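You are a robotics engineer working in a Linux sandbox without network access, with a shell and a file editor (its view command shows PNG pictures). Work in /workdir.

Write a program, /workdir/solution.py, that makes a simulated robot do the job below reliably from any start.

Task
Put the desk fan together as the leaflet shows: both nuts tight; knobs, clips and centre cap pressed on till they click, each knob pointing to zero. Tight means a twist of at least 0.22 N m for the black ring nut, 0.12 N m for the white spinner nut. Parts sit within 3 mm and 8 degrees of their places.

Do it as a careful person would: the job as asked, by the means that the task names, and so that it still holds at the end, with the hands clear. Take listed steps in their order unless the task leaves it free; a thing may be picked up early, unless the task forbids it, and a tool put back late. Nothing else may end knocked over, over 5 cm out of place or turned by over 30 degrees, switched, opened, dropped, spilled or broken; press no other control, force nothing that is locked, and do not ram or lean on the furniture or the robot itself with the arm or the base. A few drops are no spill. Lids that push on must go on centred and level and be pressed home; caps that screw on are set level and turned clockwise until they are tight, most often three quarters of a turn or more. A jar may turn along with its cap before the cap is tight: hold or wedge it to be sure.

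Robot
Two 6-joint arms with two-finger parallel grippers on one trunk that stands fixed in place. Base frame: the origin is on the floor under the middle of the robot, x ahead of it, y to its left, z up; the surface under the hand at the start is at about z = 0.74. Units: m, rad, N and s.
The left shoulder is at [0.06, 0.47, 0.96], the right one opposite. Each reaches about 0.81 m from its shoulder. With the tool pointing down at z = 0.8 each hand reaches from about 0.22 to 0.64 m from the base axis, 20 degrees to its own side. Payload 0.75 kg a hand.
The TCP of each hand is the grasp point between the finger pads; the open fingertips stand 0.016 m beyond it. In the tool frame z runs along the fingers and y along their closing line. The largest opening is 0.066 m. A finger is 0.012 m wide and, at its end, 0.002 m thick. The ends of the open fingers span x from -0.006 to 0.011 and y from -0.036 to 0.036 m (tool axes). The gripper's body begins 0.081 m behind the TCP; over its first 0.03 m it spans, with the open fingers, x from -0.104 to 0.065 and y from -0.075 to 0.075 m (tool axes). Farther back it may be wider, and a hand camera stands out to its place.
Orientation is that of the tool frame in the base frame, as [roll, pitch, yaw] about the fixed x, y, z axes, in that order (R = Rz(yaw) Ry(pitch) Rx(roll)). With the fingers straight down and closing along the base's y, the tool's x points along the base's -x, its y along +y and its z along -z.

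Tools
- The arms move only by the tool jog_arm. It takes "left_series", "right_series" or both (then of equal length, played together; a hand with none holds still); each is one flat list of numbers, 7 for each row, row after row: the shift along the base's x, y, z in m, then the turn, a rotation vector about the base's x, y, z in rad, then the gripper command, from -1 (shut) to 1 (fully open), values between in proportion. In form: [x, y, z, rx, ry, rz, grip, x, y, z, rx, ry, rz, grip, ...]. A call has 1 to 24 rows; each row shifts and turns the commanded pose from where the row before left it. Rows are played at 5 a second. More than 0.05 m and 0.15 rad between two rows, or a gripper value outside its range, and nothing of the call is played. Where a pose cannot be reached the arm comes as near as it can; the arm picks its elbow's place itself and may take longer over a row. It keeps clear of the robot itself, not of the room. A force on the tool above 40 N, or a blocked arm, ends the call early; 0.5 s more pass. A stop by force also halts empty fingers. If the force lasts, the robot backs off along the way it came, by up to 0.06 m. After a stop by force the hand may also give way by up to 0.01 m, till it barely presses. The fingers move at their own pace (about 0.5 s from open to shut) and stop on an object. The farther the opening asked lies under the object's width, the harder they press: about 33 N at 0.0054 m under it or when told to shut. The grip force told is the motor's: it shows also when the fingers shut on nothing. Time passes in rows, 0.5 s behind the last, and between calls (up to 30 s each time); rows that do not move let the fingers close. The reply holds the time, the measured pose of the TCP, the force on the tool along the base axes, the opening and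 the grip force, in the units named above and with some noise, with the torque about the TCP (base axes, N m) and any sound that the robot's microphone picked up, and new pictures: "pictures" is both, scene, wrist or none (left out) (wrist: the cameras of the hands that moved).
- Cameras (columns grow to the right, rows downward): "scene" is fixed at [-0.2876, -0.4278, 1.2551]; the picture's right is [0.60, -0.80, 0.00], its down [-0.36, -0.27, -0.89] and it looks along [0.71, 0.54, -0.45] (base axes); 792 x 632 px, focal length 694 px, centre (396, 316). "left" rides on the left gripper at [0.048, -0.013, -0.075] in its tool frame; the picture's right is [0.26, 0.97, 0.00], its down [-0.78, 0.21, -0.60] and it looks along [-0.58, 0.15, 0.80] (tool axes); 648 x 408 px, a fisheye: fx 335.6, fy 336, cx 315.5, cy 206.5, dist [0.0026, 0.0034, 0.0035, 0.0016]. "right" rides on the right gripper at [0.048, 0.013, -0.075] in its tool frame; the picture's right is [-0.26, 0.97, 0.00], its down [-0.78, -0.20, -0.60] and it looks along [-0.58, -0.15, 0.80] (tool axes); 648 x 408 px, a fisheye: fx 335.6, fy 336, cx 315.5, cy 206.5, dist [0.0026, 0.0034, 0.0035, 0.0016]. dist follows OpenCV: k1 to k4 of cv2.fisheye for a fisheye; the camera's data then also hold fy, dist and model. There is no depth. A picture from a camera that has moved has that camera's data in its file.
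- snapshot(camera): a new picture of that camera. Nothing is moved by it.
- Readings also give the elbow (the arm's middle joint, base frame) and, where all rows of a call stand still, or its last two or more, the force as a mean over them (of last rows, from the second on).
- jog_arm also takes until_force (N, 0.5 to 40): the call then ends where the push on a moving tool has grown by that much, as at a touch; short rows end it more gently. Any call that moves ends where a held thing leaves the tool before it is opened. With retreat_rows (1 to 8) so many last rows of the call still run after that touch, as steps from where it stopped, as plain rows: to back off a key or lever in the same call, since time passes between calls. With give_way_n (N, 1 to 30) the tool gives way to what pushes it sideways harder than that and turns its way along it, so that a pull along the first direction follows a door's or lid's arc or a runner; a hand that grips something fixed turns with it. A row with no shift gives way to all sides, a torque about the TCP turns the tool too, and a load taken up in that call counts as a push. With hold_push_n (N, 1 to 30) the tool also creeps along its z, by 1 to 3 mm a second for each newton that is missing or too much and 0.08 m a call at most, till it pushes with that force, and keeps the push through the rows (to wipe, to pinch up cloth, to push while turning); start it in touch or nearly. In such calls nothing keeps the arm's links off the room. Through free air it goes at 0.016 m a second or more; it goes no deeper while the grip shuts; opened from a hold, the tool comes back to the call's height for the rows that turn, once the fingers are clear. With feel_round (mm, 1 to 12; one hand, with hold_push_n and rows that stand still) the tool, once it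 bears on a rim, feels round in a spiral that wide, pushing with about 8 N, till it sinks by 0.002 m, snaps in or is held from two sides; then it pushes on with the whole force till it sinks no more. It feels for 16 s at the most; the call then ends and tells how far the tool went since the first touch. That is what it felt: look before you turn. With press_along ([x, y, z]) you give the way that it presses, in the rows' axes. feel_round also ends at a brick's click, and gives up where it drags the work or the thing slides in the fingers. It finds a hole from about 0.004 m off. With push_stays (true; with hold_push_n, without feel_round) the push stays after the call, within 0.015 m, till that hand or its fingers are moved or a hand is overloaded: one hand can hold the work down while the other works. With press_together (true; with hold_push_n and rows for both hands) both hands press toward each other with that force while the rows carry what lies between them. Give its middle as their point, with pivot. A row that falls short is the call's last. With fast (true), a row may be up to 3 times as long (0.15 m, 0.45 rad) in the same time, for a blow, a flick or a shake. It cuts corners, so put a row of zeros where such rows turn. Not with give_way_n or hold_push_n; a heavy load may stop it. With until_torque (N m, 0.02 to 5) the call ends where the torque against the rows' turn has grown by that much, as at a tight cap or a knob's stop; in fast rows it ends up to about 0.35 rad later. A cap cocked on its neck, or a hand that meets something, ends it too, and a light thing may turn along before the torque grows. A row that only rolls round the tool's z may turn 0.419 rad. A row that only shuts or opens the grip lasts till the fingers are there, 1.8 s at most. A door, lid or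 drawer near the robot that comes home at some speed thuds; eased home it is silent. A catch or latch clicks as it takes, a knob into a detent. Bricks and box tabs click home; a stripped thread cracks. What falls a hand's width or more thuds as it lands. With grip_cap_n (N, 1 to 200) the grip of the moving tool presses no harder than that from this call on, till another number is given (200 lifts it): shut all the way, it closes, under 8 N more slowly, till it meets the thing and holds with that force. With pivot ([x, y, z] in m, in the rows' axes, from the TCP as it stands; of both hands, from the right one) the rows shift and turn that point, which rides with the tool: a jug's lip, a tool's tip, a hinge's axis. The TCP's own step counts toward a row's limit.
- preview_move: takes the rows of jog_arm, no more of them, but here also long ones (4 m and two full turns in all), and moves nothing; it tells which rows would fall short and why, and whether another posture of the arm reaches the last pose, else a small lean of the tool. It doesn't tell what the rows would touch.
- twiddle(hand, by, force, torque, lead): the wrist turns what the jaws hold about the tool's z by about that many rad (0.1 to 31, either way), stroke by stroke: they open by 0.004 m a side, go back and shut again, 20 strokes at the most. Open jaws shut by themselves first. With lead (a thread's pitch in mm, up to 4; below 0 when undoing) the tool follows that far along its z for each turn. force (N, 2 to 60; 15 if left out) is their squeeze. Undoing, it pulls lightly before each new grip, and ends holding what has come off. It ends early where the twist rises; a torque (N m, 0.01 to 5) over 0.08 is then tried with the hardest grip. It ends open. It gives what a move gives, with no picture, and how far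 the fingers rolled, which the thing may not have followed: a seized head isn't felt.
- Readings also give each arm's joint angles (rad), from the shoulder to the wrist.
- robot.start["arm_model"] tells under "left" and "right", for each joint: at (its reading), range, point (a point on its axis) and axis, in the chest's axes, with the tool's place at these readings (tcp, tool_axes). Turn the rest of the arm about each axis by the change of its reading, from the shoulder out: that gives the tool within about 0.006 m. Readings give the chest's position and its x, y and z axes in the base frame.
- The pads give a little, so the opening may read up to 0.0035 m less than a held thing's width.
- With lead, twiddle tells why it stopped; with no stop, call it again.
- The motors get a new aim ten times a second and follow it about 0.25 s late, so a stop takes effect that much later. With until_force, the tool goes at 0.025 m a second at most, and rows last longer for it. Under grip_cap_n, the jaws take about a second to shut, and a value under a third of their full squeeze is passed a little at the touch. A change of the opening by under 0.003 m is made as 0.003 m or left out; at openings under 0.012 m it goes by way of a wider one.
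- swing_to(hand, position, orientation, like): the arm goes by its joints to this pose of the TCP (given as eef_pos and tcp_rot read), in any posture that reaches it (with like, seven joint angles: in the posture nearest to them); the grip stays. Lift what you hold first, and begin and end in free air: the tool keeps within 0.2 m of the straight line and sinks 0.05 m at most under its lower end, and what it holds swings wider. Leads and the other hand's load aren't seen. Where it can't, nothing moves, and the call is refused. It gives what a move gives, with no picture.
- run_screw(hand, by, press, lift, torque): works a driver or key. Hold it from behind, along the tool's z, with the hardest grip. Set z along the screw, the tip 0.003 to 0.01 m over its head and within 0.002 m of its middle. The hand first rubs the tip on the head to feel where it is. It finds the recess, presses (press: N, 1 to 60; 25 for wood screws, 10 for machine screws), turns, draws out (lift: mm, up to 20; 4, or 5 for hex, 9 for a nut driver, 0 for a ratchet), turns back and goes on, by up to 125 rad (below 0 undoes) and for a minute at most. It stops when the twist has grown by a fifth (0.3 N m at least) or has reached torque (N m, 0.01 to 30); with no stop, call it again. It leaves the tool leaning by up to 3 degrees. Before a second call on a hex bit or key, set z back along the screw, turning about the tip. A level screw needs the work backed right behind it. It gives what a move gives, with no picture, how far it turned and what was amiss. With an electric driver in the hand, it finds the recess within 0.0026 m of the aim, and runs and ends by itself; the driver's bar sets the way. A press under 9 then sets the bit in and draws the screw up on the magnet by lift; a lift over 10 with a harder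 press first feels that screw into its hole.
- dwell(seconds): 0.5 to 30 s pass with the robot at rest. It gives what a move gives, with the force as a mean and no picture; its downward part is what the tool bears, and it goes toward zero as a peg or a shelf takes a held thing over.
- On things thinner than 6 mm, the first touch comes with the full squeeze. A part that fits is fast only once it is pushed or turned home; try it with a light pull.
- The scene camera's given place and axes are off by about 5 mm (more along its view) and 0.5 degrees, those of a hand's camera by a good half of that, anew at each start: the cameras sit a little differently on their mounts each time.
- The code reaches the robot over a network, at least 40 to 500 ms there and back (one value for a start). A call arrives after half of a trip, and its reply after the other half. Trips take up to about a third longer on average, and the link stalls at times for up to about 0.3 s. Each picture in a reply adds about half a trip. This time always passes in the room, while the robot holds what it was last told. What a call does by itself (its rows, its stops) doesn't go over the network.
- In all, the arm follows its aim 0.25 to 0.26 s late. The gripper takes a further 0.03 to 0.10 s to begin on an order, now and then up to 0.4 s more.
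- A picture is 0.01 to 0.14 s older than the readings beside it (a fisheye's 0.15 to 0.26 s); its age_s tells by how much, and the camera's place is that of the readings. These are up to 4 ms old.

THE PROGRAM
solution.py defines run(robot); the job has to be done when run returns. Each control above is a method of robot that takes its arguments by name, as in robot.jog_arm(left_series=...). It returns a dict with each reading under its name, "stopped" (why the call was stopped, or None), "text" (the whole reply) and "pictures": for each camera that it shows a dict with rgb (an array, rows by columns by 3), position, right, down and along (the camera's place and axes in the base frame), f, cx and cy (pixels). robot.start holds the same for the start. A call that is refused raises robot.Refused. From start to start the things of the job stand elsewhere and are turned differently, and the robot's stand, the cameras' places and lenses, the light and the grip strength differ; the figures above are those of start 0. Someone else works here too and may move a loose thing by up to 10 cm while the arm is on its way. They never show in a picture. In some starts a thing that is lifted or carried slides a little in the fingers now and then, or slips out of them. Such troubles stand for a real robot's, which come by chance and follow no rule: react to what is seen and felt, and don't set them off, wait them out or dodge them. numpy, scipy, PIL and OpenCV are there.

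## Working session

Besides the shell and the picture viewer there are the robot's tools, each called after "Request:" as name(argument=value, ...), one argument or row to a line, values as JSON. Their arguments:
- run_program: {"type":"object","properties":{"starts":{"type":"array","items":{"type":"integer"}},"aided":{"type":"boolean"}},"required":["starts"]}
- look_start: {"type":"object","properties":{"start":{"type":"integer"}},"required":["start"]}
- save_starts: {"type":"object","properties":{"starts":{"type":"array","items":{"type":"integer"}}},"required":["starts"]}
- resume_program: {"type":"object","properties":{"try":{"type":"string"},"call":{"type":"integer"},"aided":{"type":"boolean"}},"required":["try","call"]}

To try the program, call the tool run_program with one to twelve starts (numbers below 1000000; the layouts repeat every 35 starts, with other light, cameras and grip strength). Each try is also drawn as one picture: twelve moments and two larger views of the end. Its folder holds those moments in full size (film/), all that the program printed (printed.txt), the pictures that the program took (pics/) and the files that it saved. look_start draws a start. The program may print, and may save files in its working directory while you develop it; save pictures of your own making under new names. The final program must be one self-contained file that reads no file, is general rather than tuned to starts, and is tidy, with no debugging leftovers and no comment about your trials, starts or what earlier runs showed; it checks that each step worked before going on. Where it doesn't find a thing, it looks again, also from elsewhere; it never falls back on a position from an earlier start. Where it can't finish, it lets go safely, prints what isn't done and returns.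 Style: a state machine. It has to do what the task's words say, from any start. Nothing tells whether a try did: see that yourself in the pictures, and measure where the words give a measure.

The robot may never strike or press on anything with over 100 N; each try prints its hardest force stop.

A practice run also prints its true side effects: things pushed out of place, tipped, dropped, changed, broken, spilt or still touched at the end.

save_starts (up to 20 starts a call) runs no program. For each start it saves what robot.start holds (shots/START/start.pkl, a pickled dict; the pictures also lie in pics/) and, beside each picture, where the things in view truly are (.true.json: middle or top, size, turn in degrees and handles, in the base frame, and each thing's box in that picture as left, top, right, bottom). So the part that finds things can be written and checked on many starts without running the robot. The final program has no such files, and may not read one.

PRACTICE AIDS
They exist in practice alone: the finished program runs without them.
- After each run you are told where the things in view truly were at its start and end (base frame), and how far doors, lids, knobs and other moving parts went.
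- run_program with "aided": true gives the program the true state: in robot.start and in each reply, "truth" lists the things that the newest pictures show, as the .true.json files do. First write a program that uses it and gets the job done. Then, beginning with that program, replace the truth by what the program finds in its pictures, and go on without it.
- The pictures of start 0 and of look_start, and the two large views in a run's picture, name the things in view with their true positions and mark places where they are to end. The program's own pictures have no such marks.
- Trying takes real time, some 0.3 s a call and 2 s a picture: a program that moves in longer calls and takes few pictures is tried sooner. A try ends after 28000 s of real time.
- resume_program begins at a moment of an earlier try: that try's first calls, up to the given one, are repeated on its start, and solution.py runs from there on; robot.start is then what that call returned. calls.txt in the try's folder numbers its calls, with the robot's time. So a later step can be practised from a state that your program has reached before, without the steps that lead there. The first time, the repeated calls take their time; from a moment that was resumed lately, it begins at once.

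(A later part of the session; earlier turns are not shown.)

```bash
cd /workdir; cat src/h_room.py
```

```text
from g_finding import *  # BUILD-DROP

# ----------------------------------------------------------------------------------------------
# The fan as it grows, and the choice of grasps and ways that keep clear of everything.
# ----------------------------------------------------------------------------------------------

ORDER = (SPEED_KNOB, TIMER_KNOB, WHITE_GUARD, RING_NUT, SPACER, PROPELLER, SPINNER_NUT, TEAL_GUARD,
         CLIP, CLIP, CLIP, CLIP, CAP)


class Seat:
    """Where a part goes.  Heights of its underside above the stand's, in millimetres: at the top of
    what it must pass, at the mouth of its fit, where it rests unforced, and where it ends."""

    def __init__(self, top, mouth, rest, end, places=((0, 0),)):
        self.top, self.mouth, self.rest, self.end = np.array([top, mouth, rest, end]) * MM
        self.places = [placed(x, y, end) for x, y in places]


SEATS = {
    SPEED_KNOB: Seat(30.5, 30.5, 22.5, 21.5, [(-KNOB_X, KNOB_Y)]),
    TIMER_KNOB: Seat(30.5, 30.5, 22.5, 21.5, [(KNOB_X, KNOB_Y)]),
    WHITE_GUARD: Seat(144, 93.1, 87.8, 87.8),
    RING_NUT: Seat(144, 106.4, 98.7, 93.5),
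    SPACER: Seat(144, 144, 105.5, 105.5),
    PROPELLER: Seat(144, 144, 114, 114),
    SPINNER_NUT: Seat(144, 144, 141.5, 134.5),
    TEAL_GUARD: Seat(149, 136.8, 124.3, 124.3),
    CLIP: Seat(136.8, 136.8, 130.5, 129, [TAB_RADIUS * along(angle * DEG)[:2] for angle in TAB_ANGLES]),
    CAP: Seat(167.8, 167.8, 159.5, 157.5),
}
BLADE_DISC = Solid(62, (4, 16), shows="")
PINS = Body(WHITE_GUARD.body.solids[3::2])
NECK_AND_SHAFT = Body(STAND.body.solids[4:6])


class Fan:
    """The stand and the parts on it, whose poses are given in the stand's frame."""

    def __init__(self, where, parts=()):
        self.pose, self.parts = where, list(parts)

    @property
    def due(self):
        return ORDER[len(self.parts)]

    def has(self, kind):
        return any(part.kind is kind for part in self.parts)

    def free_seats(self, kind):
        return [seat for seat in SEATS[kind].places
                if all(norm(seat[:3, 3] - part.pose[:3, 3]) > 3 * MM for part in self.parts if part.kind is kind)]

    def at_turn_of(self, kind):
        """The fan as it will be when this kind of part is put on."""
        fan = Fan(self.pose, self.parts)
        for earlier in ORDER[len(self.parts):ORDER.index(kind)]:
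            fan.parts.append(Thing(earlier, fan.free_seats(earlier)[0]))
        return fan

    @property
    def body(self):
        """What shows of it from above."""
        shown = {part.kind: part.kind.body for part in self.parts}
        shown[PROPELLER] = Body([PROPELLER.body.solids[0], BLADE_DISC])
        body, hidden = STAND.body, ()
        if self.has(WHITE_GUARD):
            body, hidden = NECK_AND_SHAFT, KNOBS
        if self.has(TEAL_GUARD):
            body, hidden, shown[WHITE_GUARD] = Body([]), (*KNOBS, *NUTS, SPACER, PROPELLER), PINS
        return sum((shown[part.kind].moved(part.pose) for part in self.parts if part.kind not in hidden), body)

    @property
    def pieces(self):
        """The stand and the large parts on it, in the base frame."""
        return [Thing(STAND, self.pose)] + [Thing(part.kind, self.pose @ part.pose) for part in self.parts if not part.kind.small]

    @property
    def skin(self):
        skins = [apply(part.pose, BLADE_DISC.skin(8 * MM)) if part.kind is PROPELLER else part.skin for part in self.parts]
        return apply(self.pose, np.concatenate([STAND.skin, *skins]))

    def goals(self, kind):
        """The poses in which the part may be put on."""
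        step = kind.period if kind in KNOBS + GUARDS else 10
        return np.array([self.pose @ seat @ round_about(yaw) for seat in self.free_seats(kind) for yaw in range(0, 360, step)])


def corners(*spans):
    return np.stack(np.meshgrid(*spans), -1).reshape(-1, 3) * MM


FINGERS = [Hull(finger_points(hull, 1, 0) * MM) for hull in FINGER_HULLS]
HAND_CORNERS = corners((-104, 65), (-75, 75), (-81, -135))
HAND_EDGES = np.r_[corners((-104, 65), (-75, 75), (-81, -111)), corners((-6, 11), (-8, 8), TIP_Z)]
TIP_SIDES = np.sign(HAND_EDGES) * (HAND_EDGES[:, 2:] > 0) * [0, 1, 0]
HAND_POINTS = np.r_[corners(np.linspace(-104, 65, 9), np.linspace(-75, 75, 7), (-81, -108, -135)),
                    corners((-25, 0, 25), np.linspace(-45, 45, 5), (0, -30, -55))]
HAND = [Hull(HAND_CORNERS), Hull(corners((-50, 50), (-50, 50), (-135, -250)))]
TRUNK = np.array([0.195, 0.835])  # the x of its front and the z of its top
FIRST_TWIST, LAST_TWIST = -2.6, 2.5
LEANS = np.array([0, 10, 20, 30, 40, 48, -10, -20, -30]) * DEG
VANTAGES = ((0, -1.5, 0), (0, -0.9, 0.1), (0, -0.5, 0.45), (0, 0, 0.2), (0.06, 0, 0.55), (0, 0.5, 0.45), (0, 0.9, 0.1), (0, 1.5, 0))
FOOT = STAND.body.solids[0].skin(6 * MM)


def clearance(tool, gap, points):
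    """The room that the hand has among these points, over the board and before the robot's trunk,
    beyond what its big parts need."""
    local = apply(inverse(tool), points)
    beside = local.copy()
    beside[:, 1] = np.abs(local[:, 1]) - gap / 2
    edges = apply(tool, HAND_EDGES + TIP_SIDES * gap / 2)
    return min(FINGERS[0].distance(beside), FINGERS[1].distance(beside) - 2 * MM,
               *(hull.distance(local) - 5 * MM for hull in HAND), apply(tool, HAND_CORNERS)[:, 2].min() - BOARD_Z - 10 * MM,
               (edges[:, ::2] - TRUNK).max(1).min())


def crowding(room, least):
    """The cost of having so little room."""
    return math.inf if room < least else max(0.0, 1 - (room - least) / (5 * MM)) ** 2


def strain(arm, tools):
    """The cost of the arm's postures for these poses of the tool."""
    joints = arm.joints_for(tools)
    slack = arm.slack(joints)
    cost = 2 * np.maximum(0.3 - slack, 0) + 0.1 * joints[..., 3] ** 2 + 0.01 * joints[..., 5] ** 2
    return np.where(slack > 0.02, cost, np.inf)


def as_held(kind, held):
    """A part's pose in the tool's frame once the pads have centred it and set it square."""
    if kind is WHITE_GUARD:
        return held
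    axis = held[:3, 2]
    square, pinched = ([0, 1, 0], kind.height / 2) if abs(axis[1]) > 0.7 else ([1, 0, 1], kind.hold_z)
    rotation = turn_between(axis, unit(axis * square)) @ held[:3, :3]
    return pose(apply(held, UP * pinched) * [1, 0, 1] - rotation[:, 2] * pinched, rotation)


def tip_heights(tools, gaps, board):
    """How high the lowest corner of the fingertips stands over the ground at these openings."""
    tips = corners((TIP_X - 4.8, TIP_X + 4.8), np.outer([-1, 1], gaps).ravel() / 2 / MM, TIP_Z)
    ends = tips @ np.swapaxes(tools[..., :3, :3], -1, -2) + tools[..., None, :3, 3]
    return (ends[..., 2] - board.ground(ends)).min(-1), ends[..., 2].min(-1)


def grasps(thing, board, leans, askew=False):
    """Poses of the tool that pinch the part with the closing line level, and their costs.  The closing
    line is square to the part's axis unless it may be askew."""
    kind, axis, tipped = thing.kind, thing.pose[:3, 2], tilt_of(thing.pose) > 50 * DEG
    centre = thing.middle if tipped else apply(thing.pose, UP * kind.hold_z)
    if kind is WHITE_GUARD:  # it is held by its rim, midway between two pins
        rims = [(thing.pose @ round_about(side + aside), 0.4 * bool(aside)) for side in range(0, 360, 90) for aside in (-15, 0, 15)]
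        spots = [(apply(rim, (74.2 * MM, 0, kind.hold_z)), heading(rim[:3, 1] * sense), cost) for rim, cost in rims for sense in (1, -1)]
    elif kind is TEAL_GUARD:  # its tabs are in view while they lie along the tool's axes
        spots = [(centre, yaw_of(thing.pose) + (TAB_ANGLES[0] + yaw) * DEG, 1 - math.cos(4 * yaw * DEG)) for yaw in range(0, 360, 10)]
    else:
        spots = [(centre, (0 if thing.upright else heading(axis)) + yaw * DEG, 0.0) for yaw in range(0, 360, 10)]
    pad = pose((0 if kind in NUTS else -TIP_X * MM, 0, kind.hold_z - kind.tips_z - TIP_Z * MM))
    centres, yaws, costs = (np.repeat(column, len(leans), 0) for column in zip(*spots))
    leans = np.tile(leans, len(spots))
    tools = np.tile(np.eye(4), (len(leans), 1, 1))
    tools[:, :3, :3], tools[:, :3, 3] = hand_turn(yaws, leans), centres
    tools = tools @ pad
    heights, lowest = tip_heights(tools, [kind.width, kind.opening + 4 * MM], board)
    lifts = np.maximum(1.5 * MM - heights, 0)
    tools[:, 2, 3] += lifts
    skews = np.abs(tools[:, :3, 1] @ axis)
    usable = (askew | (skews < (0.1 if tipped else 0.35))) & (lowest + lifts < thing.skin[:, 2].max() - 2.5 * MM)
    return tools[usable], (costs + np.maximum(0.8 * leans, -1.3 * leans) + 2 * skews + lifts / (8 * MM))[usable]


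def looking_at(arm, point, distance, yaw, lean):
    """The pose of the tool at which the hand's camera has the point in clear view."""
    rotation = hand_turn(yaw, lean)
    return pose(point - rotation @ (unit((-0.35, 0.14 * arm.side, 0.92)) * distance + arm.mount[:3, 3]), rotation)


class Plan:
    """Which arm takes a part with which pose of the tool, and where part and tool end: down on the
    board, or on the fan.  In that case the seat is the goal in the stand's frame."""

    def __init__(self, thing, arm, grasp, goal, end, cost):
        self.thing, self.arm, self.grasp, self.goal, self.end = thing, arm, grasp, goal, end
        self.cost, self.onward, self.seat = cost, math.inf, None

    @property
    def mounts(self):
        return self.seat is not None


def trouble(things):
    """The cost of moving these parts aside."""
    return sum(1 if thing.kind.small else 4 for thing in things)


def cheapest(plans):
    return min(filter(None, plans), key=lambda plan: plan.cost, default=None)


class Room:
    """What is known of the table: the board, the fan and the loose parts."""

    def __init__(self, arms, board, fan, things):
        self.arms, self.board, self.fan, self.things = arms, board, fan, things
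        self.near, self.shunned, self.askew = None, [], False
        front = max([BOARD_HALF[0] + 0.035] + [board.local(thing.middle)[0] + 0.03 for thing in things])
        across, up = np.meshgrid(np.arange(-0.36, 0.37, 0.012), np.arange(0.0, 0.27, 0.012))
        self.leaflet = apply(board.pose, np.stack([front + 0.5 * up, across, up + TABLE_Z - BOARD_Z], -1).reshape(-1, 3))

    def obstacles(self, without=None, near=None):
        skins = [thing.skin for thing in self.things if thing is not without]
        if without is None or without.kind is not STAND:
            skins.append(self.fan.skin)
        points = np.concatenate([self.leaflet, *skins])
        return points if near is None else points[norm(points[:, :2] - near[:2], axis=1) < 0.28]

    def blockers(self, thing):
        """The large things that may hide some of this one."""
        return [(other.kind.cover, other.pose) for other in self.things + self.fan.pieces
                if not other.kind.small and other.kind is not thing.kind and norm(other.middle - thing.middle) < 0.2]

    def without(self, *things):
        room = copy.copy(self)
        room.things = [thing for thing in self.things if thing not in things]
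        return room

    def at_turn_of(self, kind, stand):
        """The room as it will be when such a part is put on, with the stand at that pose."""
        room = self.without(*(thing for thing in self.things if ORDER.index(thing.kind) < ORDER.index(kind)))
        room.fan, room.near = self.fan.at_turn_of(kind), None
        room.fan.pose = stand
        return room

    def pick_cost(self, thing, tool, around):
        kind, own = thing.kind, thing.skin
        cost = crowding(min(clearance(raised(tool, h), kind.opening, around) for h in (0, kind.hover)), 2.5 * MM)
        if kind is PROPELLER:
            blades = own[norm(kind.skin[:, :2], axis=1) > 16 * MM]
            return cost + 0.5 * crowding(min(clearance(tool, gap, blades) for gap in (kind.width, kind.opening)), 0.5 * MM)
        return cost + (math.inf if clearance(tool, kind.opening, own) < 0.5 * MM else 0)

    def reach_costs(self, arm, thing, tools):
        """The costs of the arm's postures at these grasps, of departing from the plan in hand, and of
        doing again what has gone wrong."""
        def like(plan, within):
            return (arm is plan.arm) & (norm(tools - plan.grasp, axis=(1, 2)) < within)

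        costs = strain(arm, tools) + strain(arm, raised(tools, thing.kind.hover))
        costs += sum(0.5 * like(plan, 0.5) for plan in self.shunned if plan.thing.kind is thing.kind)
        return costs + 0.4 * ~like(self.near, 0.15) if self.near else costs

    def picks(self, thing):
        """The poses of the tool with which an arm could take the part."""
        tools, around = grasps(thing, self.board, LEANS, self.askew)[0], self.obstacles(thing, thing.middle)
        reached = np.min([self.reach_costs(arm, thing, tools) for arm in self.arms], 0) < math.inf
        return (tool for tool in tools[reached] if self.pick_cost(thing, tool, around) < math.inf)

    def can_pick(self, thing):
        return next(self.picks(thing), None) is not None

    def goal_costs(self, arm, kind, ends, goals, mounts):
        """The costs of these poses of the tool at the goals, as far as posture and sight go."""
        seat = SEATS[kind]
        rise = seat.top - seat.end + 12 * MM if mounts else 30 * MM
        costs = strain(arm, ends) + strain(arm, raised(ends, rise))
        if not mounts:
            sunk = np.maximum(-tip_heights(ends, [kind.release], self.board)[0], 0)
            return costs + np.where(sunk < 3 * MM, sunk / (3 * MM), np.inf), rise
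        joints = arm.joints_for(ends)
        costs += np.where(joints[..., 2] > 0.6, 6 * np.maximum(0.9 - joints[..., 2], 0), np.inf)
        if kind in NUTS:
            costs += np.abs(joints[..., 5] - FIRST_TWIST)
        elif kind in (*KNOBS, CLIP):
            inward = self.fan.pose[:2, 3] - goals[:, :2, 3]
            facing = -(ends[..., :2, 0] * inward).sum(-1) / norm(inward, axis=-1) / norm(ends[..., :2, 0], axis=-1)
            costs += 0.3 * (1 - facing) + np.where(facing > -0.3, 0, 0.8 if kind is CLIP else np.inf)
        return costs, rise

    def best_plan(self, thing, goals, mounts, holder=None, places=None):
        """The cheapest way to take the part to one of the goals.  The holder is an arm that has it already.
        `places` keeps the costs of crowding at the goals for further searches in the same room."""
        kind, best = thing.kind, None
        around, there = self.obstacles(thing, thing.middle), self.obstacles(thing, goals[0, :3, 3])
        leans = LEANS[:1] if mounts and kind in NUTS else LEANS
        tools, own_costs = (holder.tool[None], np.zeros(1)) if holder else grasps(thing, self.board, leans, self.askew)
        if not len(tools):
            return None
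        helds = [inverse(tool) @ thing.pose for tool in tools]
        ends = goals[None] @ np.array([inverse(held if holder else as_held(kind, held)) for held in helds])[:, None]
        picks, places = {}, {} if places is None else places
        for arm in [holder] if holder else self.arms:
            at_goals, rise = self.goal_costs(arm, kind, ends, goals, mounts)
            costs = (own_costs + (0 if holder else self.reach_costs(arm, thing, tools)))[:, None] + at_goals
            for i, j in zip(*np.unravel_index(np.argsort(costs, axis=None), costs.shape)):
                if costs[i, j] >= (best.cost if best else math.inf):
                    break
                key = np.round(ends[i, j] * 1000).astype(int).tobytes()
                if key not in places and picks.get(i, 0) < math.inf:
                    room = min(clearance(raised(ends[i, j], h), kind.release, there) for h in (0, rise / 2, rise))
                    places[key] = crowding(room, (-1 if holder else 1) * MM if mounts else 4 * MM)
                if i not in picks and places[key] < math.inf:
                    picks[i] = 0 if holder else self.pick_cost(thing, tools[i], around)
                cost = costs[i, j] + picks.get(i, 0) + places.get(key, 0)
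                if cost < (best.cost if best else math.inf):
                    best = Plan(thing, arm, tools[i], goals[j], ends[i, j], cost)
        return best

    def mounting(self, thing, holder=None, seat=None, places=None):
        """A plan that takes the part straight onto the fan, to this seat or to any that is free.
        A nut has to sit on the wrist's axis."""
        if holder and thing.kind in NUTS:
            held = inverse(holder.tool) @ thing.pose
            fit = norm(held[:2, 3] / (3 * MM, 5.5 * MM)) < 1 and angle_between(held[:3, 2], -UP) < 7 * DEG
        else:
            fit = holder or tilt_of(thing.pose) < (5 if thing.kind in NUTS else 15) * DEG
        goals = self.fan.goals(thing.kind) if seat is None else (self.fan.pose @ seat)[None]
        plan = self.best_plan(thing, goals, True, holder, places) if fit else None
        if plan:
            plan.seat = inverse(self.fan.pose) @ plan.goal
        return plan

    def free_spots(self, thing, way, spare):
        """Places on or just before the board with room for the part and the hand, the handiest first.
        They lie off the stand's way and the spare points."""
        radius = thing.kind.radius
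        spots = MAP[::12, ::12].reshape(-1, 2)
        steady = thing.kind.small and tilt_of(thing.pose) < 50 * DEG
        before = steady & (np.abs(self.board.local(spots)[:, 0] + BOARD_HALF[0] + radius + 24 * MM) < 12 * MM)
        spots = spots[before | (self.board.inset(spots) > min(radius, 30 * MM) + 18 * MM)]
        spots = spots[norm(spots - way[-1][:2, 3], axis=1) > 0.125 + radius]
        taken = np.concatenate([self.obstacles(thing)[::3], *(apply(where, FOOT[::3]) for where in way), *spare])[:, :2]
        room = np.array([norm(taken - spot, axis=1).min() for spot in spots]) - radius
        reach = np.min([norm(spots - arm.shoulder[:2], axis=1) for arm in self.arms], 0)
        costs = norm(spots - thing.middle[:2], axis=1) + np.abs(reach - 0.45) + 5 * np.maximum(0.07 - room, 0)
        return [spots[k] for k in np.argsort(costs + (self.board.inset(spots) < 0)) if room[k] > 20 * MM]

    def ferrying(self, thing, spare=(), holder=None):
        """A plan that sets the part down where it can be taken onto the fan, or else between the arms.
        One that is tipped is turned as far toward upright as the wrist allows, and topples the rest."""
        if not holder and not self.can_pick(thing):
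            return None
        kind, tilt = thing.kind, tilt_of(thing.pose)
        way = [self.fan.pose] + [where for leg in self.stand_legs() for where in leg]
        later = self.at_turn_of(kind, way[-1]).without(thing)
        nearest = min((arm.shoulder - thing.middle for arm in self.arms), key=norm)
        aligned = rot_z(-heading(thing.pose[:3, 2] if tilt < 150 * DEG else nearest)) @ thing.pose[:3, :3]
        spots, yaws, places = self.free_spots(thing, way, spare), range(0, 360, 30), {}
        if not spots and not kind.small and not holder:
            return self.making_room(thing, way, spare)

        def plan_to(spot, rotation, yaws):
            goals = np.array([lying(kind, spot, rot_z(yaw * DEG) @ rotation, self.board.ground(spot)) for yaw in yaws])
            return self.best_plan(thing, goals, False, holder)

        for swing in dict.fromkeys(np.clip((tilt, tilt - 25 * DEG, 0), 0, 65 * DEG)):
            rotation, plans = rot_y(-swing) @ aligned, []
            upright = yaw_of(rotation) if kind.period else 0.0
            for spot in spots[:120:3] + spots[120::2]:
                plan = plan_to(spot, rotation, yaws)
                if plan is None:
                    continue
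                costs = {yaw: then.cost for yaw in (yaws if kind in KNOBS else [0])
                         if (then := later.mounting(Thing(kind, level_at(*spot, yaw * DEG + upright)), places=places))}
                handy = [yaw for yaw in costs if costs[yaw] < min(costs.values()) + 0.4]
                if handy and (onward := plan_to(spot, rotation, handy) if kind in KNOBS else plan):
                    plan, onward.onward = onward, min(costs.values())
                if plan.onward < 2.2:
                    return plan
                plans.append(plan)
                if kind in KNOBS and len(plans) > 8:
                    break
            plans = [plan for plan in plans if holder or not thing.upright or norm(plan.goal[:2, 3] - thing.middle[:2]) > 30 * MM]
            if plans:
                return min(plans, key=lambda plan: plan.cost + min(2 * plan.onward, 20)
                           + 10 * max(norm(plan.goal[:3, 3] - arm.shoulder) for arm in self.arms))
        return None

    def making_room(self, thing, way, spare):
        """A plan that takes a small part off a place where this large one could then lie."""
        small = [other for other in self.things if other.kind.small]
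        options = [(spot, [other for other in small if norm(other.skin[:, :2] - spot, axis=1).min() < thing.kind.radius + 22 * MM])
                   for spot in self.without(*small).free_spots(thing, way, spare)]
        spot, crowd = min(options, key=lambda option: len(option[1]), default=(None, []))
        return next(filter(None, (self.ferrying(other, (*spare, thing.kind.skin + [*spot, 0])) for other in crowd)), None)

    def freeing(self, thing):
        """A plan that takes away a neighbour which keeps the hand from this part."""
        if self.can_pick(thing):
            return None
        others = [other for other in self.things if other is not thing and norm(other.middle - thing.middle) < 0.3]
        options = [(tool, [other for other in others if self.pick_cost(thing, tool, other.skin) == math.inf])
                   for tool in self.without(*others).picks(thing)]
        options.sort(key=lambda option: trouble(option[1]))
        for tool, hindering in options[:6]:
            hand = apply(tool, HAND_POINTS)
            spare = hand[hand[:, 2] < BOARD_Z + 55 * MM], thing.skin
            if plan := next(filter(None, (self.ferrying(other, spare) for other in hindering)), None):
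                return plan
        return None

    def fishing(self, thing):
        """A plan that fetches a clip from so near the fan that it cannot be pinched squarely.  It is as
        long as it is wide, so the pads turn it one way or the other."""
        room = copy.copy(self)
        room.askew = thing.kind is CLIP
        return room.ferrying(thing)

    def stand_legs(self):
        """How the stand is slid and then turned to where both arms can work on it, with its knobs
        toward the robot: for each leg, the poses along it."""
        def reach(spot):
            return min(norm(spot - arm.shoulder[:2]) for arm in self.arms)

        def facing(spot):
            def farthest_clip(turned):
                return max(reach(apply(level_at(*spot, turned), seat[:3, 3])[:2]) for seat in SEATS[CLIP].places)

            best = min(np.arange(-110, -69, 5) * DEG, key=farthest_clip)
            good = abs(wrap(yaw + 90 * DEG)) < 30 * DEG and farthest_clip(yaw) < max(farthest_clip(best) + 9 * MM, 0.555)
            return yaw if good else best

        if self.fan.has(WHITE_GUARD):
            return []
        here, yaw = self.fan.pose[:2, 3], yaw_of(self.fan.pose)
        x = 0.355 + np.clip(0.07 - self.board.inset((0.355, 0)), 0, 0.055)
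        if -0.022 < here[0] - x < 0.012 and abs(here[1]) < 0.045 and reach(here) < 0.572:
            routes = [[here]]
        else:
            spots = sorted(((x, y) for y in (0, -0.015, 0.015, -0.035, 0.035)), key=lambda spot: reach(spot) > 0.562)[:3]
            routes = [[*corner, spot] for spot in spots if reach(spot) < 0.568
                      for corner in ([], [(spot[0], here[1])], [(here[0], spot[1])])]
        ways = []
        for route in routes:
            stops = [level_at(*spot, yaw) for spot in (here, *route)] + [level_at(*route[-1], facing(route[-1]))]
            steps = [norm(difference(b, a) / [1, 1, 1, 10, 10, 10]) for a, b in zip(stops, stops[1:])]
            ways.append([straight(a, b, math.ceil(step / 0.022)) for a, b, step in zip(stops, stops[1:], steps) if step > 8 * MM])
        return min(ways, key=lambda legs: trouble(self.in_the_way(legs)) + 0.8 * len(legs))

    def in_the_way(self, legs):
        """The parts that the stand's foot would meet along these legs."""
        def meets(thing, where):
            return (np.abs(apply(inverse(where), thing.skin)[:, :2] / MM - (0, -22)) < (72, 82)).all(1).any()

        return [thing for thing in self.things if any(meets(thing, where) for leg in legs for where in leg)]

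    def shoving(self, leg):
        """A plan that moves the stand along the leg, held by its motor."""
        stand, plans = Thing(STAND, level_at(*self.fan.pose[:2, 3], yaw_of(self.fan.pose))), []
        around = self.obstacles(stand)
        tools, own_costs = grasps(stand, self.board, LEANS[:6])
        paths = np.array([stand.pose, *leg])[None] @ inverse(stand.pose) @ tools[:, None]
        for arm in self.arms:
            jumps = np.abs(np.diff(arm.joints_for(paths), axis=1)).max((1, 2))
            costs = (own_costs + self.reach_costs(arm, stand, tools) + strain(arm, paths).max(1)
                     + strain(arm, raised(paths[:, -1], STAND.hover)) + np.where(jumps < 0.8, 0, np.inf))
            for i in np.argsort(costs)[:min(40, np.isfinite(costs).sum())]:
                cost = costs[i] + self.pick_cost(stand, tools[i], around)
                plans.append(Plan(stand, arm, tools[i], leg, paths[i, -1], cost))
        return cheapest(plan for plan in plans if plan.cost < math.inf)

    def shut_in(self, thing, stand):
        """Whether the fan, with its stand at that pose, would overhang the part or keep the hand from it."""
        later = thing.kind.small and thing.kind not in KNOBS
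        near = norm(thing.middle[:2] - stand[:2, 3]) < (0.112 if thing.upright else 0.15) + thing.kind.radius
        return later and near or not self.at_turn_of(thing.kind, stand).can_pick(thing)

    def next_plan(self):
        """What to move next: a part out of the way, the stand to its place, or the next part onto the fan."""
        legs, kind = self.stand_legs(), self.fan.due
        for thing in self.in_the_way(legs):
            if plan := self.ferrying(thing) or self.freeing(thing):
                return plan
        for thing in self.things if legs or kind is WHITE_GUARD else ():
            if self.shut_in(thing, legs[-1][-1] if legs else self.fan.pose) and (plan := self.ferrying(thing)):
                return plan
        if legs:
            return self.shoving(legs[0])
        things = [thing for thing in self.things if thing.kind is kind]
        direct = cheapest(map(self.mounting, things))
        if direct and direct.cost < 2.5:
            return direct
        ferry = cheapest(map(self.ferrying, [direct.thing] if direct else things))
        if direct:
            return ferry if ferry and ferry.onward < direct.cost - 1 else direct
        return ferry or next(filter(None, (way(thing) for way in (self.freeing, self.fishing) for thing in things)), None)

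    def vantages(self, arm, point, distance):
        """Poses of the tool in free air from which the arm sees the point."""
        points, ahead = self.obstacles(), heading(point - arm.shoulder)
        tools = [looking_at(arm, point, distance + farther, ahead + aside, lean) for farther, aside, lean in VANTAGES]
        return [tool for tool in tools if arm.slack(arm.joints_for(tool)) > 0 and clearance(tool, FULL_GAP, points) > 14 * MM]

    def route(self, arm, target, load, held, wary):
        """Joint angles that take the tool to the target at the lowest height that is clear, or warily high."""
        def aloft(tool, height):
            tool = raised(tool, max(0.0, height - tool[2, 3]))
            for _ in range(60):
                if arm.joints_for(tool)[2] > JOINT_RANGE[0, 2]:
                    break
                tool = pose(3 * MM * unit((arm.shoulder - tool[:3, 3]) * [1, 1, 0])) @ tool
            return tool

        def clear(tool):
            carried = load and (load.kind.hull.distance(apply(inverse(tool @ held), points)) < 15 * MM
                                or apply(tool @ held, load.kind.skin)[:, 2].min() < BOARD_Z + 15 * MM)
            return not carried and tool[2, 3] > BOARD_Z + 35 * MM and clearance(tool, max(arm.opening, arm.gap), points) > 12 * MM

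        here, points = arm.tool, self.obstacles(load)
        for height in (1.0,) if wary else (0.0, 0.83, 0.87, 0.91, 0.95, 0.98, 1.01):
            first, last = aloft(here, height), aloft(target, height)
            start, end = arm.joints_for(first), arm.joints_for(last)
            count = 2 + int(norm(first[:3, 3] - last[:3, 3]) / 0.015 + np.abs(end - start).max() / 0.15)
            if all(map(clear, arm.tool_at(np.linspace(start, end, count)))):
                break
        return arm.line(here, first) + [start, end, end] + arm.line(last, target)
```

```bash
cd /workdir; cat dev/debug.py; cat dev/t_probe.py; cat dev/crops.py dev/raw.py
```

```text
"""dev wrapper: records, logs against the truth, saves snapshots"""
import sys,os,pickle,time,json,io,glob
sys.path.insert(0,'/workdir/dev')
os.environ.setdefault('OPENBLAS_NUM_THREADS','1')
import built
from built import *
np.set_printoptions(precision=1,suppress=True,linewidth=250)
U=np.array([1e3]*3+[57.3]*3)
NM={'stand':('desk fan stand',(0,-22,72)),'white guard':('small white guard',(0,0,24.5)),'teal guard':('small teal guard',(0,0,22)),'propeller':('small orange propeller',(5.5,1.5,10)),
 'spacer':('hub spacer',(0,0,4.2)),'speed knob':('black speed knob',(0,0,8)),'timer knob':('red timer knob',(0,0,8)),'ring nut':('black ring nut',(0,0,5)),'spinner nut':('white spinner nut',(0,0,7.3)),'clip':('rim clip',(0,0,6.3)),'centre cap':('centre cap',(0,0,7))}
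KINDS={k.name:k for k in ORDER+(STAND,)}
def extra(r):
    skip=('time_s','left_','right_','chest','stops so','left joints','right joints')
    return ' | '.join(l for l in r['text'].split('\n') if not l.startswith(skip) and 'picture' not in l)[:200]
class Rec:
    def __init__(s,robot,n=0):
        s.robot=robot; s.start=robot.start; s.Refused=robot.Refused; s.n=n; s.f=open('rec.pkl','wb'); s.T={}; s.keep('start',{},robot.start)
    def keep(s,name,kw,r):
        for k,(n,c) in NM.items():
            t=[t for t in r.get('truth',[]) if t['name']==n]
            if t: s.T[k]=t
        d=dict(r); d['pictures']={c:{k:v for k,v in p.items() if k!='rgb'} for c,p in (r.get('pictures') or {}).items()}
        pickle.dump((s.n,name,kw,d),s.f); s.f.flush()
    def __getattr__(s,name):
        def call(**kw):
            r=getattr(s.robot,name)(**kw); s.n+=1; s.keep(name,kw,r)
            e=extra(r)
            if 'heard' in e or r.get('stopped'): print(f'[{s.n}] !!',e[:130])
            return r
        return call
class Saver(pickle.Pickler):
    def persistent_id(s,o):
        if isinstance(o,Kind): return o.name
        if isinstance(o,(Rec,Replay)): return 'robot'
        if isinstance(o,dict) and 'left_eef_pos' in o: return 'latest'
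def restore(path,robot,latest):
    u=pickle.Unpickler(open(path,'rb')); u.persistent_load=lambda i: robot if i=='robot' else latest if i=='latest' else KINDS[i]
    return u.load()
def true_pose(t,k):
    R=rot_z(t['yaw']*DEG); return pose(np.array(t['centre'])-R@np.array(NM[k][1])*MM,R)
class Debug(Job):
    OV='ov'; STOP=99
    def choose(s): return None if len(s.fan.parts)>=s.STOP else Job.choose(s)
    def truth(s):
        T=s.link.robot.T
        if not s.plan or s.kind.name not in T or 'stand' not in T: return ''
        k=s.kind.name; ref=s.arm.tool[:3,3]; t=min(T[k],key=lambda t:norm(np.array(t['centre'])-ref))
        if s.plan.mounts and (s.offered or norm(np.array(t['centre'])-s.plan.goal[:3,3])<.09 and s.held is not None):
            S=true_pose(T['stand'][0],'stand')
            if s.fan.has(WHITE_GUARD) and s.kind in (TEAL_GUARD,CLIP) and 'white guard' in T:
                S[:3,:3]=rot_z(yaw_of(S)+wrap(T['white guard'][0]['yaw']*DEG-yaw_of(S),math.pi/2))
            d=difference(true_pose(t,k),S@s.plan.seat)*U
            return f"TRUE-seat {d[:3]} yaw {wrap(d[5],s.kind.period) if s.kind.period else 0:.0f} tilt {t['tilt']}"
        return f"TRUE {np.array(t['centre'])*1e3} yaw {t['yaw']} tilt {t['tilt']}"
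    def note(s,label,*values,look=False):
        a=s.arm; r=s.link.latest
        if look and s.link.robot.T and AIDED_LOOKS: s.link.call('snapshot',camera=a.name)
        print(f"[{s.link.robot.n}]  ",label,*values,f"F={a.reading('contact_force')} gap={a.gap*1e3:.1f}",s.truth() if look else '',flush=True)
    def seen(s,label,view,body,fit,guess,blockers):
        n=s.link.robot.n; p=fit.pose
        rel=f"at {p[:3,3]*1e3} yaw {yaw_of(p)/DEG:.0f} tilt {tilt_of(p)/DEG:.0f}" if label=='loose' else ''
        if label=='fan' and s.held is not None and s.plan.mounts: rel=f"part-seat {difference(s.arm.tool@s.held,p@s.plan.seat)*U}"
        print(f"[{n}]   {label} sup {fit.support:.2f}/{fit.count} d {difference(p,guess)*U}",rel,s.truth() if label!='held' and rel or label=='on fan' else '',flush=True)
        if getattr(view,'canvas',None) is None: view.canvas=cv2.resize((view.smooth[:,:,::-1]>>8).astype(np.uint8),None,fx=2,fy=2,interpolation=cv2.INTER_CUBIC)
        back=inverse(view.pose); o=Outline(view,body,fit.where,[(b,back@w) for b,w in blockers])
        for x,y in o.pixels: cv2.circle(view.canvas,(int(round((2*x+.5)*8)),int(round((2*y+.5)*8))),8,(0,255,0) if label in('fan','turn') else (0,0,255),-1,cv2.LINE_AA,3)
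        os.makedirs(s.OV,exist_ok=True); cv2.imwrite(f'{s.OV}/{n:04d}.jpg',view.canvas,[cv2.IMWRITE_JPEG_QUALITY,80])
    def enter(s,state):
        n=s.link.robot.n
        if state.__name__ not in('screw','regrip','seat','let_go','carry'): print(f"[{n}] == {state.__name__} t={s.link.latest['time_s']:.0f} cpu={time.process_time():.0f}",flush=True)
        if isinstance(s.link.robot,Rec):
            os.makedirs('snap',exist_ok=True); Saver(open(f'snap/{n:04d}_{state.__name__}.pkl','wb')).dump((s,state.__name__,s.link.robot.T))
    def surveyed(s):
        print('   stand',s.fan.pose[:2,3]*1e3,round(yaw_of(s.fan.pose)/DEG),'things',*[f"{t.kind.name[:3]}{tuple(int(x) for x in t.middle[:2]*1e3)}{'/%d'%(tilt_of(t.pose)/DEG) if not t.upright else ''}".replace(' ','') for t in s.room.things],len(s.room.things)+len(s.fan.parts),flush=True)
    def planned(s):
        p=s.plan; T=p.grasp
        print(f"   PLAN {s.kind.name} {p.arm.name} at {p.thing.middle[:2]*1e3} lean {math.asin(np.clip(T[2,0],-1,1))/-DEG:.0f} cost {p.cost:.1f}",'MOUNT '+str(p.seat[:2,3]*1e3) if p.mounts else f'SHOVE {p.goal[-1][:2,3]*1e3} {yaw_of(p.goal[-1])/DEG:.0f}' if s.kind is STAND else f'FERRY {p.goal[:2,3]*1e3}',flush=True)
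AIDED_LOOKS=False
class Tee:
    def __init__(s): s.f=open('log.txt','w'); s.o=sys.stdout
    def write(s,t):
        s.f.write(t); s.f.flush()
        if t.startswith(('Setback','Not done','The fan is')): s.o.write(t[:110]+'\n')
    def flush(s): s.o.flush()
def run(robot,snap=None):
    sys.stdout=Tee()
    if snap:
        rec=Rec(robot,int(os.path.basename(snap)[:4])); job,state,rec.T=restore(snap,rec,robot.start); job.run(getattr(job,state))
    else:
        job=Debug(Rec(robot)); job.run(job.begin)
Job.clicks=0; Job.height=0; Job.unsure=None; Job.lost=False; Job.snug=0; Job.shunned=[]; Thing.views=[]; Room.shunned=[]; Room.askew=False
def resumed(robot,snap):
    rec=Rec(robot,int(os.path.basename(snap)[:4])); job,state,rec.T=restore(snap,rec,robot.start); return job
class Replay:
    class Refused(Exception): pass
    class End(BaseException): pass
    def __init__(s,run,n,until):
        s.run=run; s.R={}; s.n=n; s.until=until; s.T={}
        with open(run+'/rec.pkl','rb') as f:
            while True:
                try: e=pickle.load(f); s.R[e[0]]=e
                except Exception: break
        s.first=min(s.R)
        calls=[k for k in sorted(s.R) if k>s.first and s.R[k][3]['pictures']]
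        names=sorted({int(f.split('_')[0]) for f in os.listdir(run+'/pics') if f.endswith('.png')})
        s.pic=dict(zip(calls,names[len(names)-len(calls):])); s.pic[s.first]=0
    def reply(s,n):
        d=dict(s.R[n][3])
        for c,p in d['pictures'].items():
            f=f'{s.run}/pics/{s.pic[n]:03d}_{c}.png'
            if os.path.exists(f): p['rgb']=cv2.imread(f)[:,:,::-1]
        for k,(nm,c) in NM.items():
            t=[t for t in d.get('truth',[]) if t['name']==nm]
            if t: s.T[k]=t
        return d
    def latest(s): return next(s.R[n][3] for n in range(s.n,-1,-1) if n in s.R and 'left_eef_pos' in s.R[n][3])
    def __getattr__(s,name):
        def call(**kw):
            s.n+=1
            if s.n>s.until or s.n not in s.R: raise Replay.End('end')
            if s.R[s.n][1]!=name or s.R[s.n][2].get('pictures')!=kw.get('pictures'): raise Replay.End(f'diverged at {s.n}: {name} vs {s.R[s.n][1]}')
            return s.reply(s.n)
        return call
def snapshot(run,n):
    f=[f for f in sorted(glob.glob(run+'/snap/*.pkl'),key=lambda f:(os.path.basename(f)[:4],os.path.getmtime(f))) if int(os.path.basename(f)[:4])<=n][-1]
    r=Replay(run,int(os.path.basename(f)[:4]),10**9); job,state,r.T=restore(f,r,r.latest()); job.OV='/workdir/view/ov'
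    return job,state,r
if __name__=='__main__':
    import debug
    job,state,r=debug.snapshot(sys.argv[1],int(sys.argv[2])); r.until=int(sys.argv[3])
    try: job.run(getattr(job,state))
    except debug.Replay.End as e: print(e)
"""first probes of a kind: estimated and true aim errors"""
import sys,re,glob
kind=sys.argv[1]
for f in sorted(sum((glob.glob(f'/workdir/runs/{r}_*/log.txt') for r in sys.argv[2:]),[])):
    cur=None;rows=[]
    for l in open(f):
        if 'PLAN' in l: cur=l.strip() if kind in l and 'MOUNT' in l else None; first=True
        if cur and ' probed ' in l:
            if first: rows.append([cur.split(' at ')[0].split()[-1][0]+' '+cur.split('lean')[1].split('cost')[0].strip()+' '+cur.split('MOUNT')[1].replace(' ','')]); first=False
            rows[-1].append(l.split('probed')[1].split()[0])
    print(f.split('/')[3],' | '.join(r[0]+': '+','.join(r[1:]) for r in rows))
"""crops.py run x0 y0 x1 y1 n1 n2 ... -> view/c.jpg (coordinates in the 2x overlay)"""
import sys,cv2,numpy as np
run=sys.argv[1]; x0,y0,x1,y1=map(int,sys.argv[2:6]); ims=[]
for n in sys.argv[6:]:
    im=cv2.imread(f'{run}/ov/{int(n):04d}.jpg' if not run.startswith('view') else f'view/ov/{int(n):04d}.jpg')[y0:y1,x0:x1].copy(); cv2.putText(im,n,(5,25),0,.8,(0,255,255),2); ims.append(im)
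c=2 if len(ims) in(2,4) else min(3,len(ims))
while len(ims)%c: ims.append(ims[0]*0)
im=np.vstack([np.hstack(ims[i:i+c]) for i in range(0,len(ims),c)]); s=min(1,1500/im.shape[1])
cv2.imwrite('view/c.jpg',cv2.resize(im,None,fx=s,fy=s,interpolation=cv2.INTER_AREA))
"""raw.py run x0 y0 x1 y1 scale name1 name2 ... (like 773r) -> view/c.jpg"""
import sys,cv2,numpy as np
run=sys.argv[1]; x0,y0,x1,y1=map(int,sys.argv[2:6]); s=float(sys.argv[6]); ims=[]
for n in sys.argv[7:]:
    im=cv2.imread(f"{run}/pics/{int(n[:-1]):03d}_{dict(r='right',l='left')[n[-1]]}.png")[y0:y1,x0:x1]; im=cv2.resize(im,None,fx=s,fy=s,interpolation=cv2.INTER_CUBIC); cv2.putText(im,n,(5,25),0,.8,(0,255,255),2); ims.append(im)
c=max(1,min(len(ims),1500//ims[0].shape[1]))
while len(ims)%c: ims.append(ims[0]*0)
cv2.imwrite('view/c.jpg',np.vstack([np.hstack(ims[i:i+c]) for i in range(0,len(ims),c)]))
```

```bash
cd /workdir; python dev/t_probe.py clip 057 | cut -c1-330; grep -n "PLAN clip.*MOUNT" runs/057_start129/log.txt | head -3
```

```text
057_start128 
057_start129 r 10 [59.6-59.6]: 4.3,5.4,4.5,5.0,5.9,3.8,4.2,3.7,3.3,6.0,7.7,7.9,7.3,5.6,4.9,4.9,4.1,5.4,3.5,4.3,4.8,5.2,5.3,4.5,6.1,5.7,5.1 | l 10 [-59.6-59.6]: -0.1 | r 10 [59.6-59.6]: 1.5 | l 30 [-59.659.6]: 1.6 | r -0 [59.659.6]: -0.1
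057_start131 r -0 [59.6-59.6]: 6.5,5.3,5.9,6.4,6.6,5.8,10.3,6.9,5.6,7.4,8.8,8.8,9.3,8.6,9.6,9.3,8.6,9.1,8.1,8.8,8.7,7.9,8.2,8.5,8.5,9.2,8.5 | r 20 [59.6-59.6]: -0.2 | r 10 [59.659.6]: 1.3 | r 10 [-59.6-59.6]: -1.1 | l 30 [-59.659.6]: 0.7
057_start132 r -0 [59.6-59.6]: 0.4 | l 40 [-59.659.6]: 0.8 | l 30 [-59.6-59.6]: 1.4 | r 10 [59.659.6]: -0.6
057_start133 l 20 [-59.6-59.6]: -0.9 | l 40 [-59.659.6]: 6.7,6.3,1.3 | r -0 [59.6-59.6]: 1.4
057_start134 r 10 [59.6-59.6]: 1.1 | r 10 [59.659.6]: -0.2 | l 30 [-59.6-59.6]: 1.5 | l 40 [-59.659.6]: -0.3
057_start136 r 10 [59.6-59.6]: -0.3 | r -0 [59.659.6]: 1.4 | l 30 [-59.6-59.6]: 0.5 | l 40 [-59.659.6]: 5.4,5.5,0.7
057_start138 l -0 [-59.6-59.6]: 1.1 | r 30 [59.6-59.6]: 3.6,6.7,4.1,4.6,7.7,7.9,6.9,7.7,6.6,5.9,7.4,6.3,5.9,10.2,7.5,5.8,6.5,6.4,5.6,6.9,9.7,6.5,10.2,5.8,9.1,9.2,9.2 | r 10 [59.6-59.6]: 3.6
057_start139 l 10 [-59.6-59.6]: 1.2 | r -0 [59.6-59.6]: 4.7,4.7,5.2,6.6,6.6,5.2,5.9,5.2,5.7,3.9,4.0,8.9 | r 10 [59.6-59.6]: 0.4 | r 30 [59.659.6]: 2.0 | l 48 [-59.659.6]: 0.5
057_start140 l 10 [-59.6-59.6]: 0.1 | r -0 [59.6-59.6]: 0.8 | r -0 [59.659.6]: -1.7 | l 30 [-59.659.6]: 2.3
057_start141 r 10 [59.6-59.6]: -0.0 | r 20 [59.659.6]: 0.2 | l 20 [-59.6-59.6]: 0.7 | l 40 [-59.659.6]: -0.5
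057_start142 r 10 [59.6-59.6]: 5.0,2.9,4.7,5.9,6.4,4.5,4.6,4.7,4.1,7.1,6.6,6.0 | r -0 [59.6-59.6]: -0.1 | r 10 [59.659.6]: 3.0,-0.5 | l 40 [-59.659.6]: 1.4 | l 40 [-59.6-59.6]: 0.9
389:   PLAN clip right at [ 377.  -150.7] lean 10 cost 0.8 MOUNT [ 59.6 -59.6]
613:   PLAN clip left at [336.5 179.3] lean 10 cost 0.8 MOUNT [-59.6 -59.6]
639:   PLAN clip right at [ 298.7 -162.5] lean 10 cost 0.8 MOUNT [ 59.6 -59.6]
```

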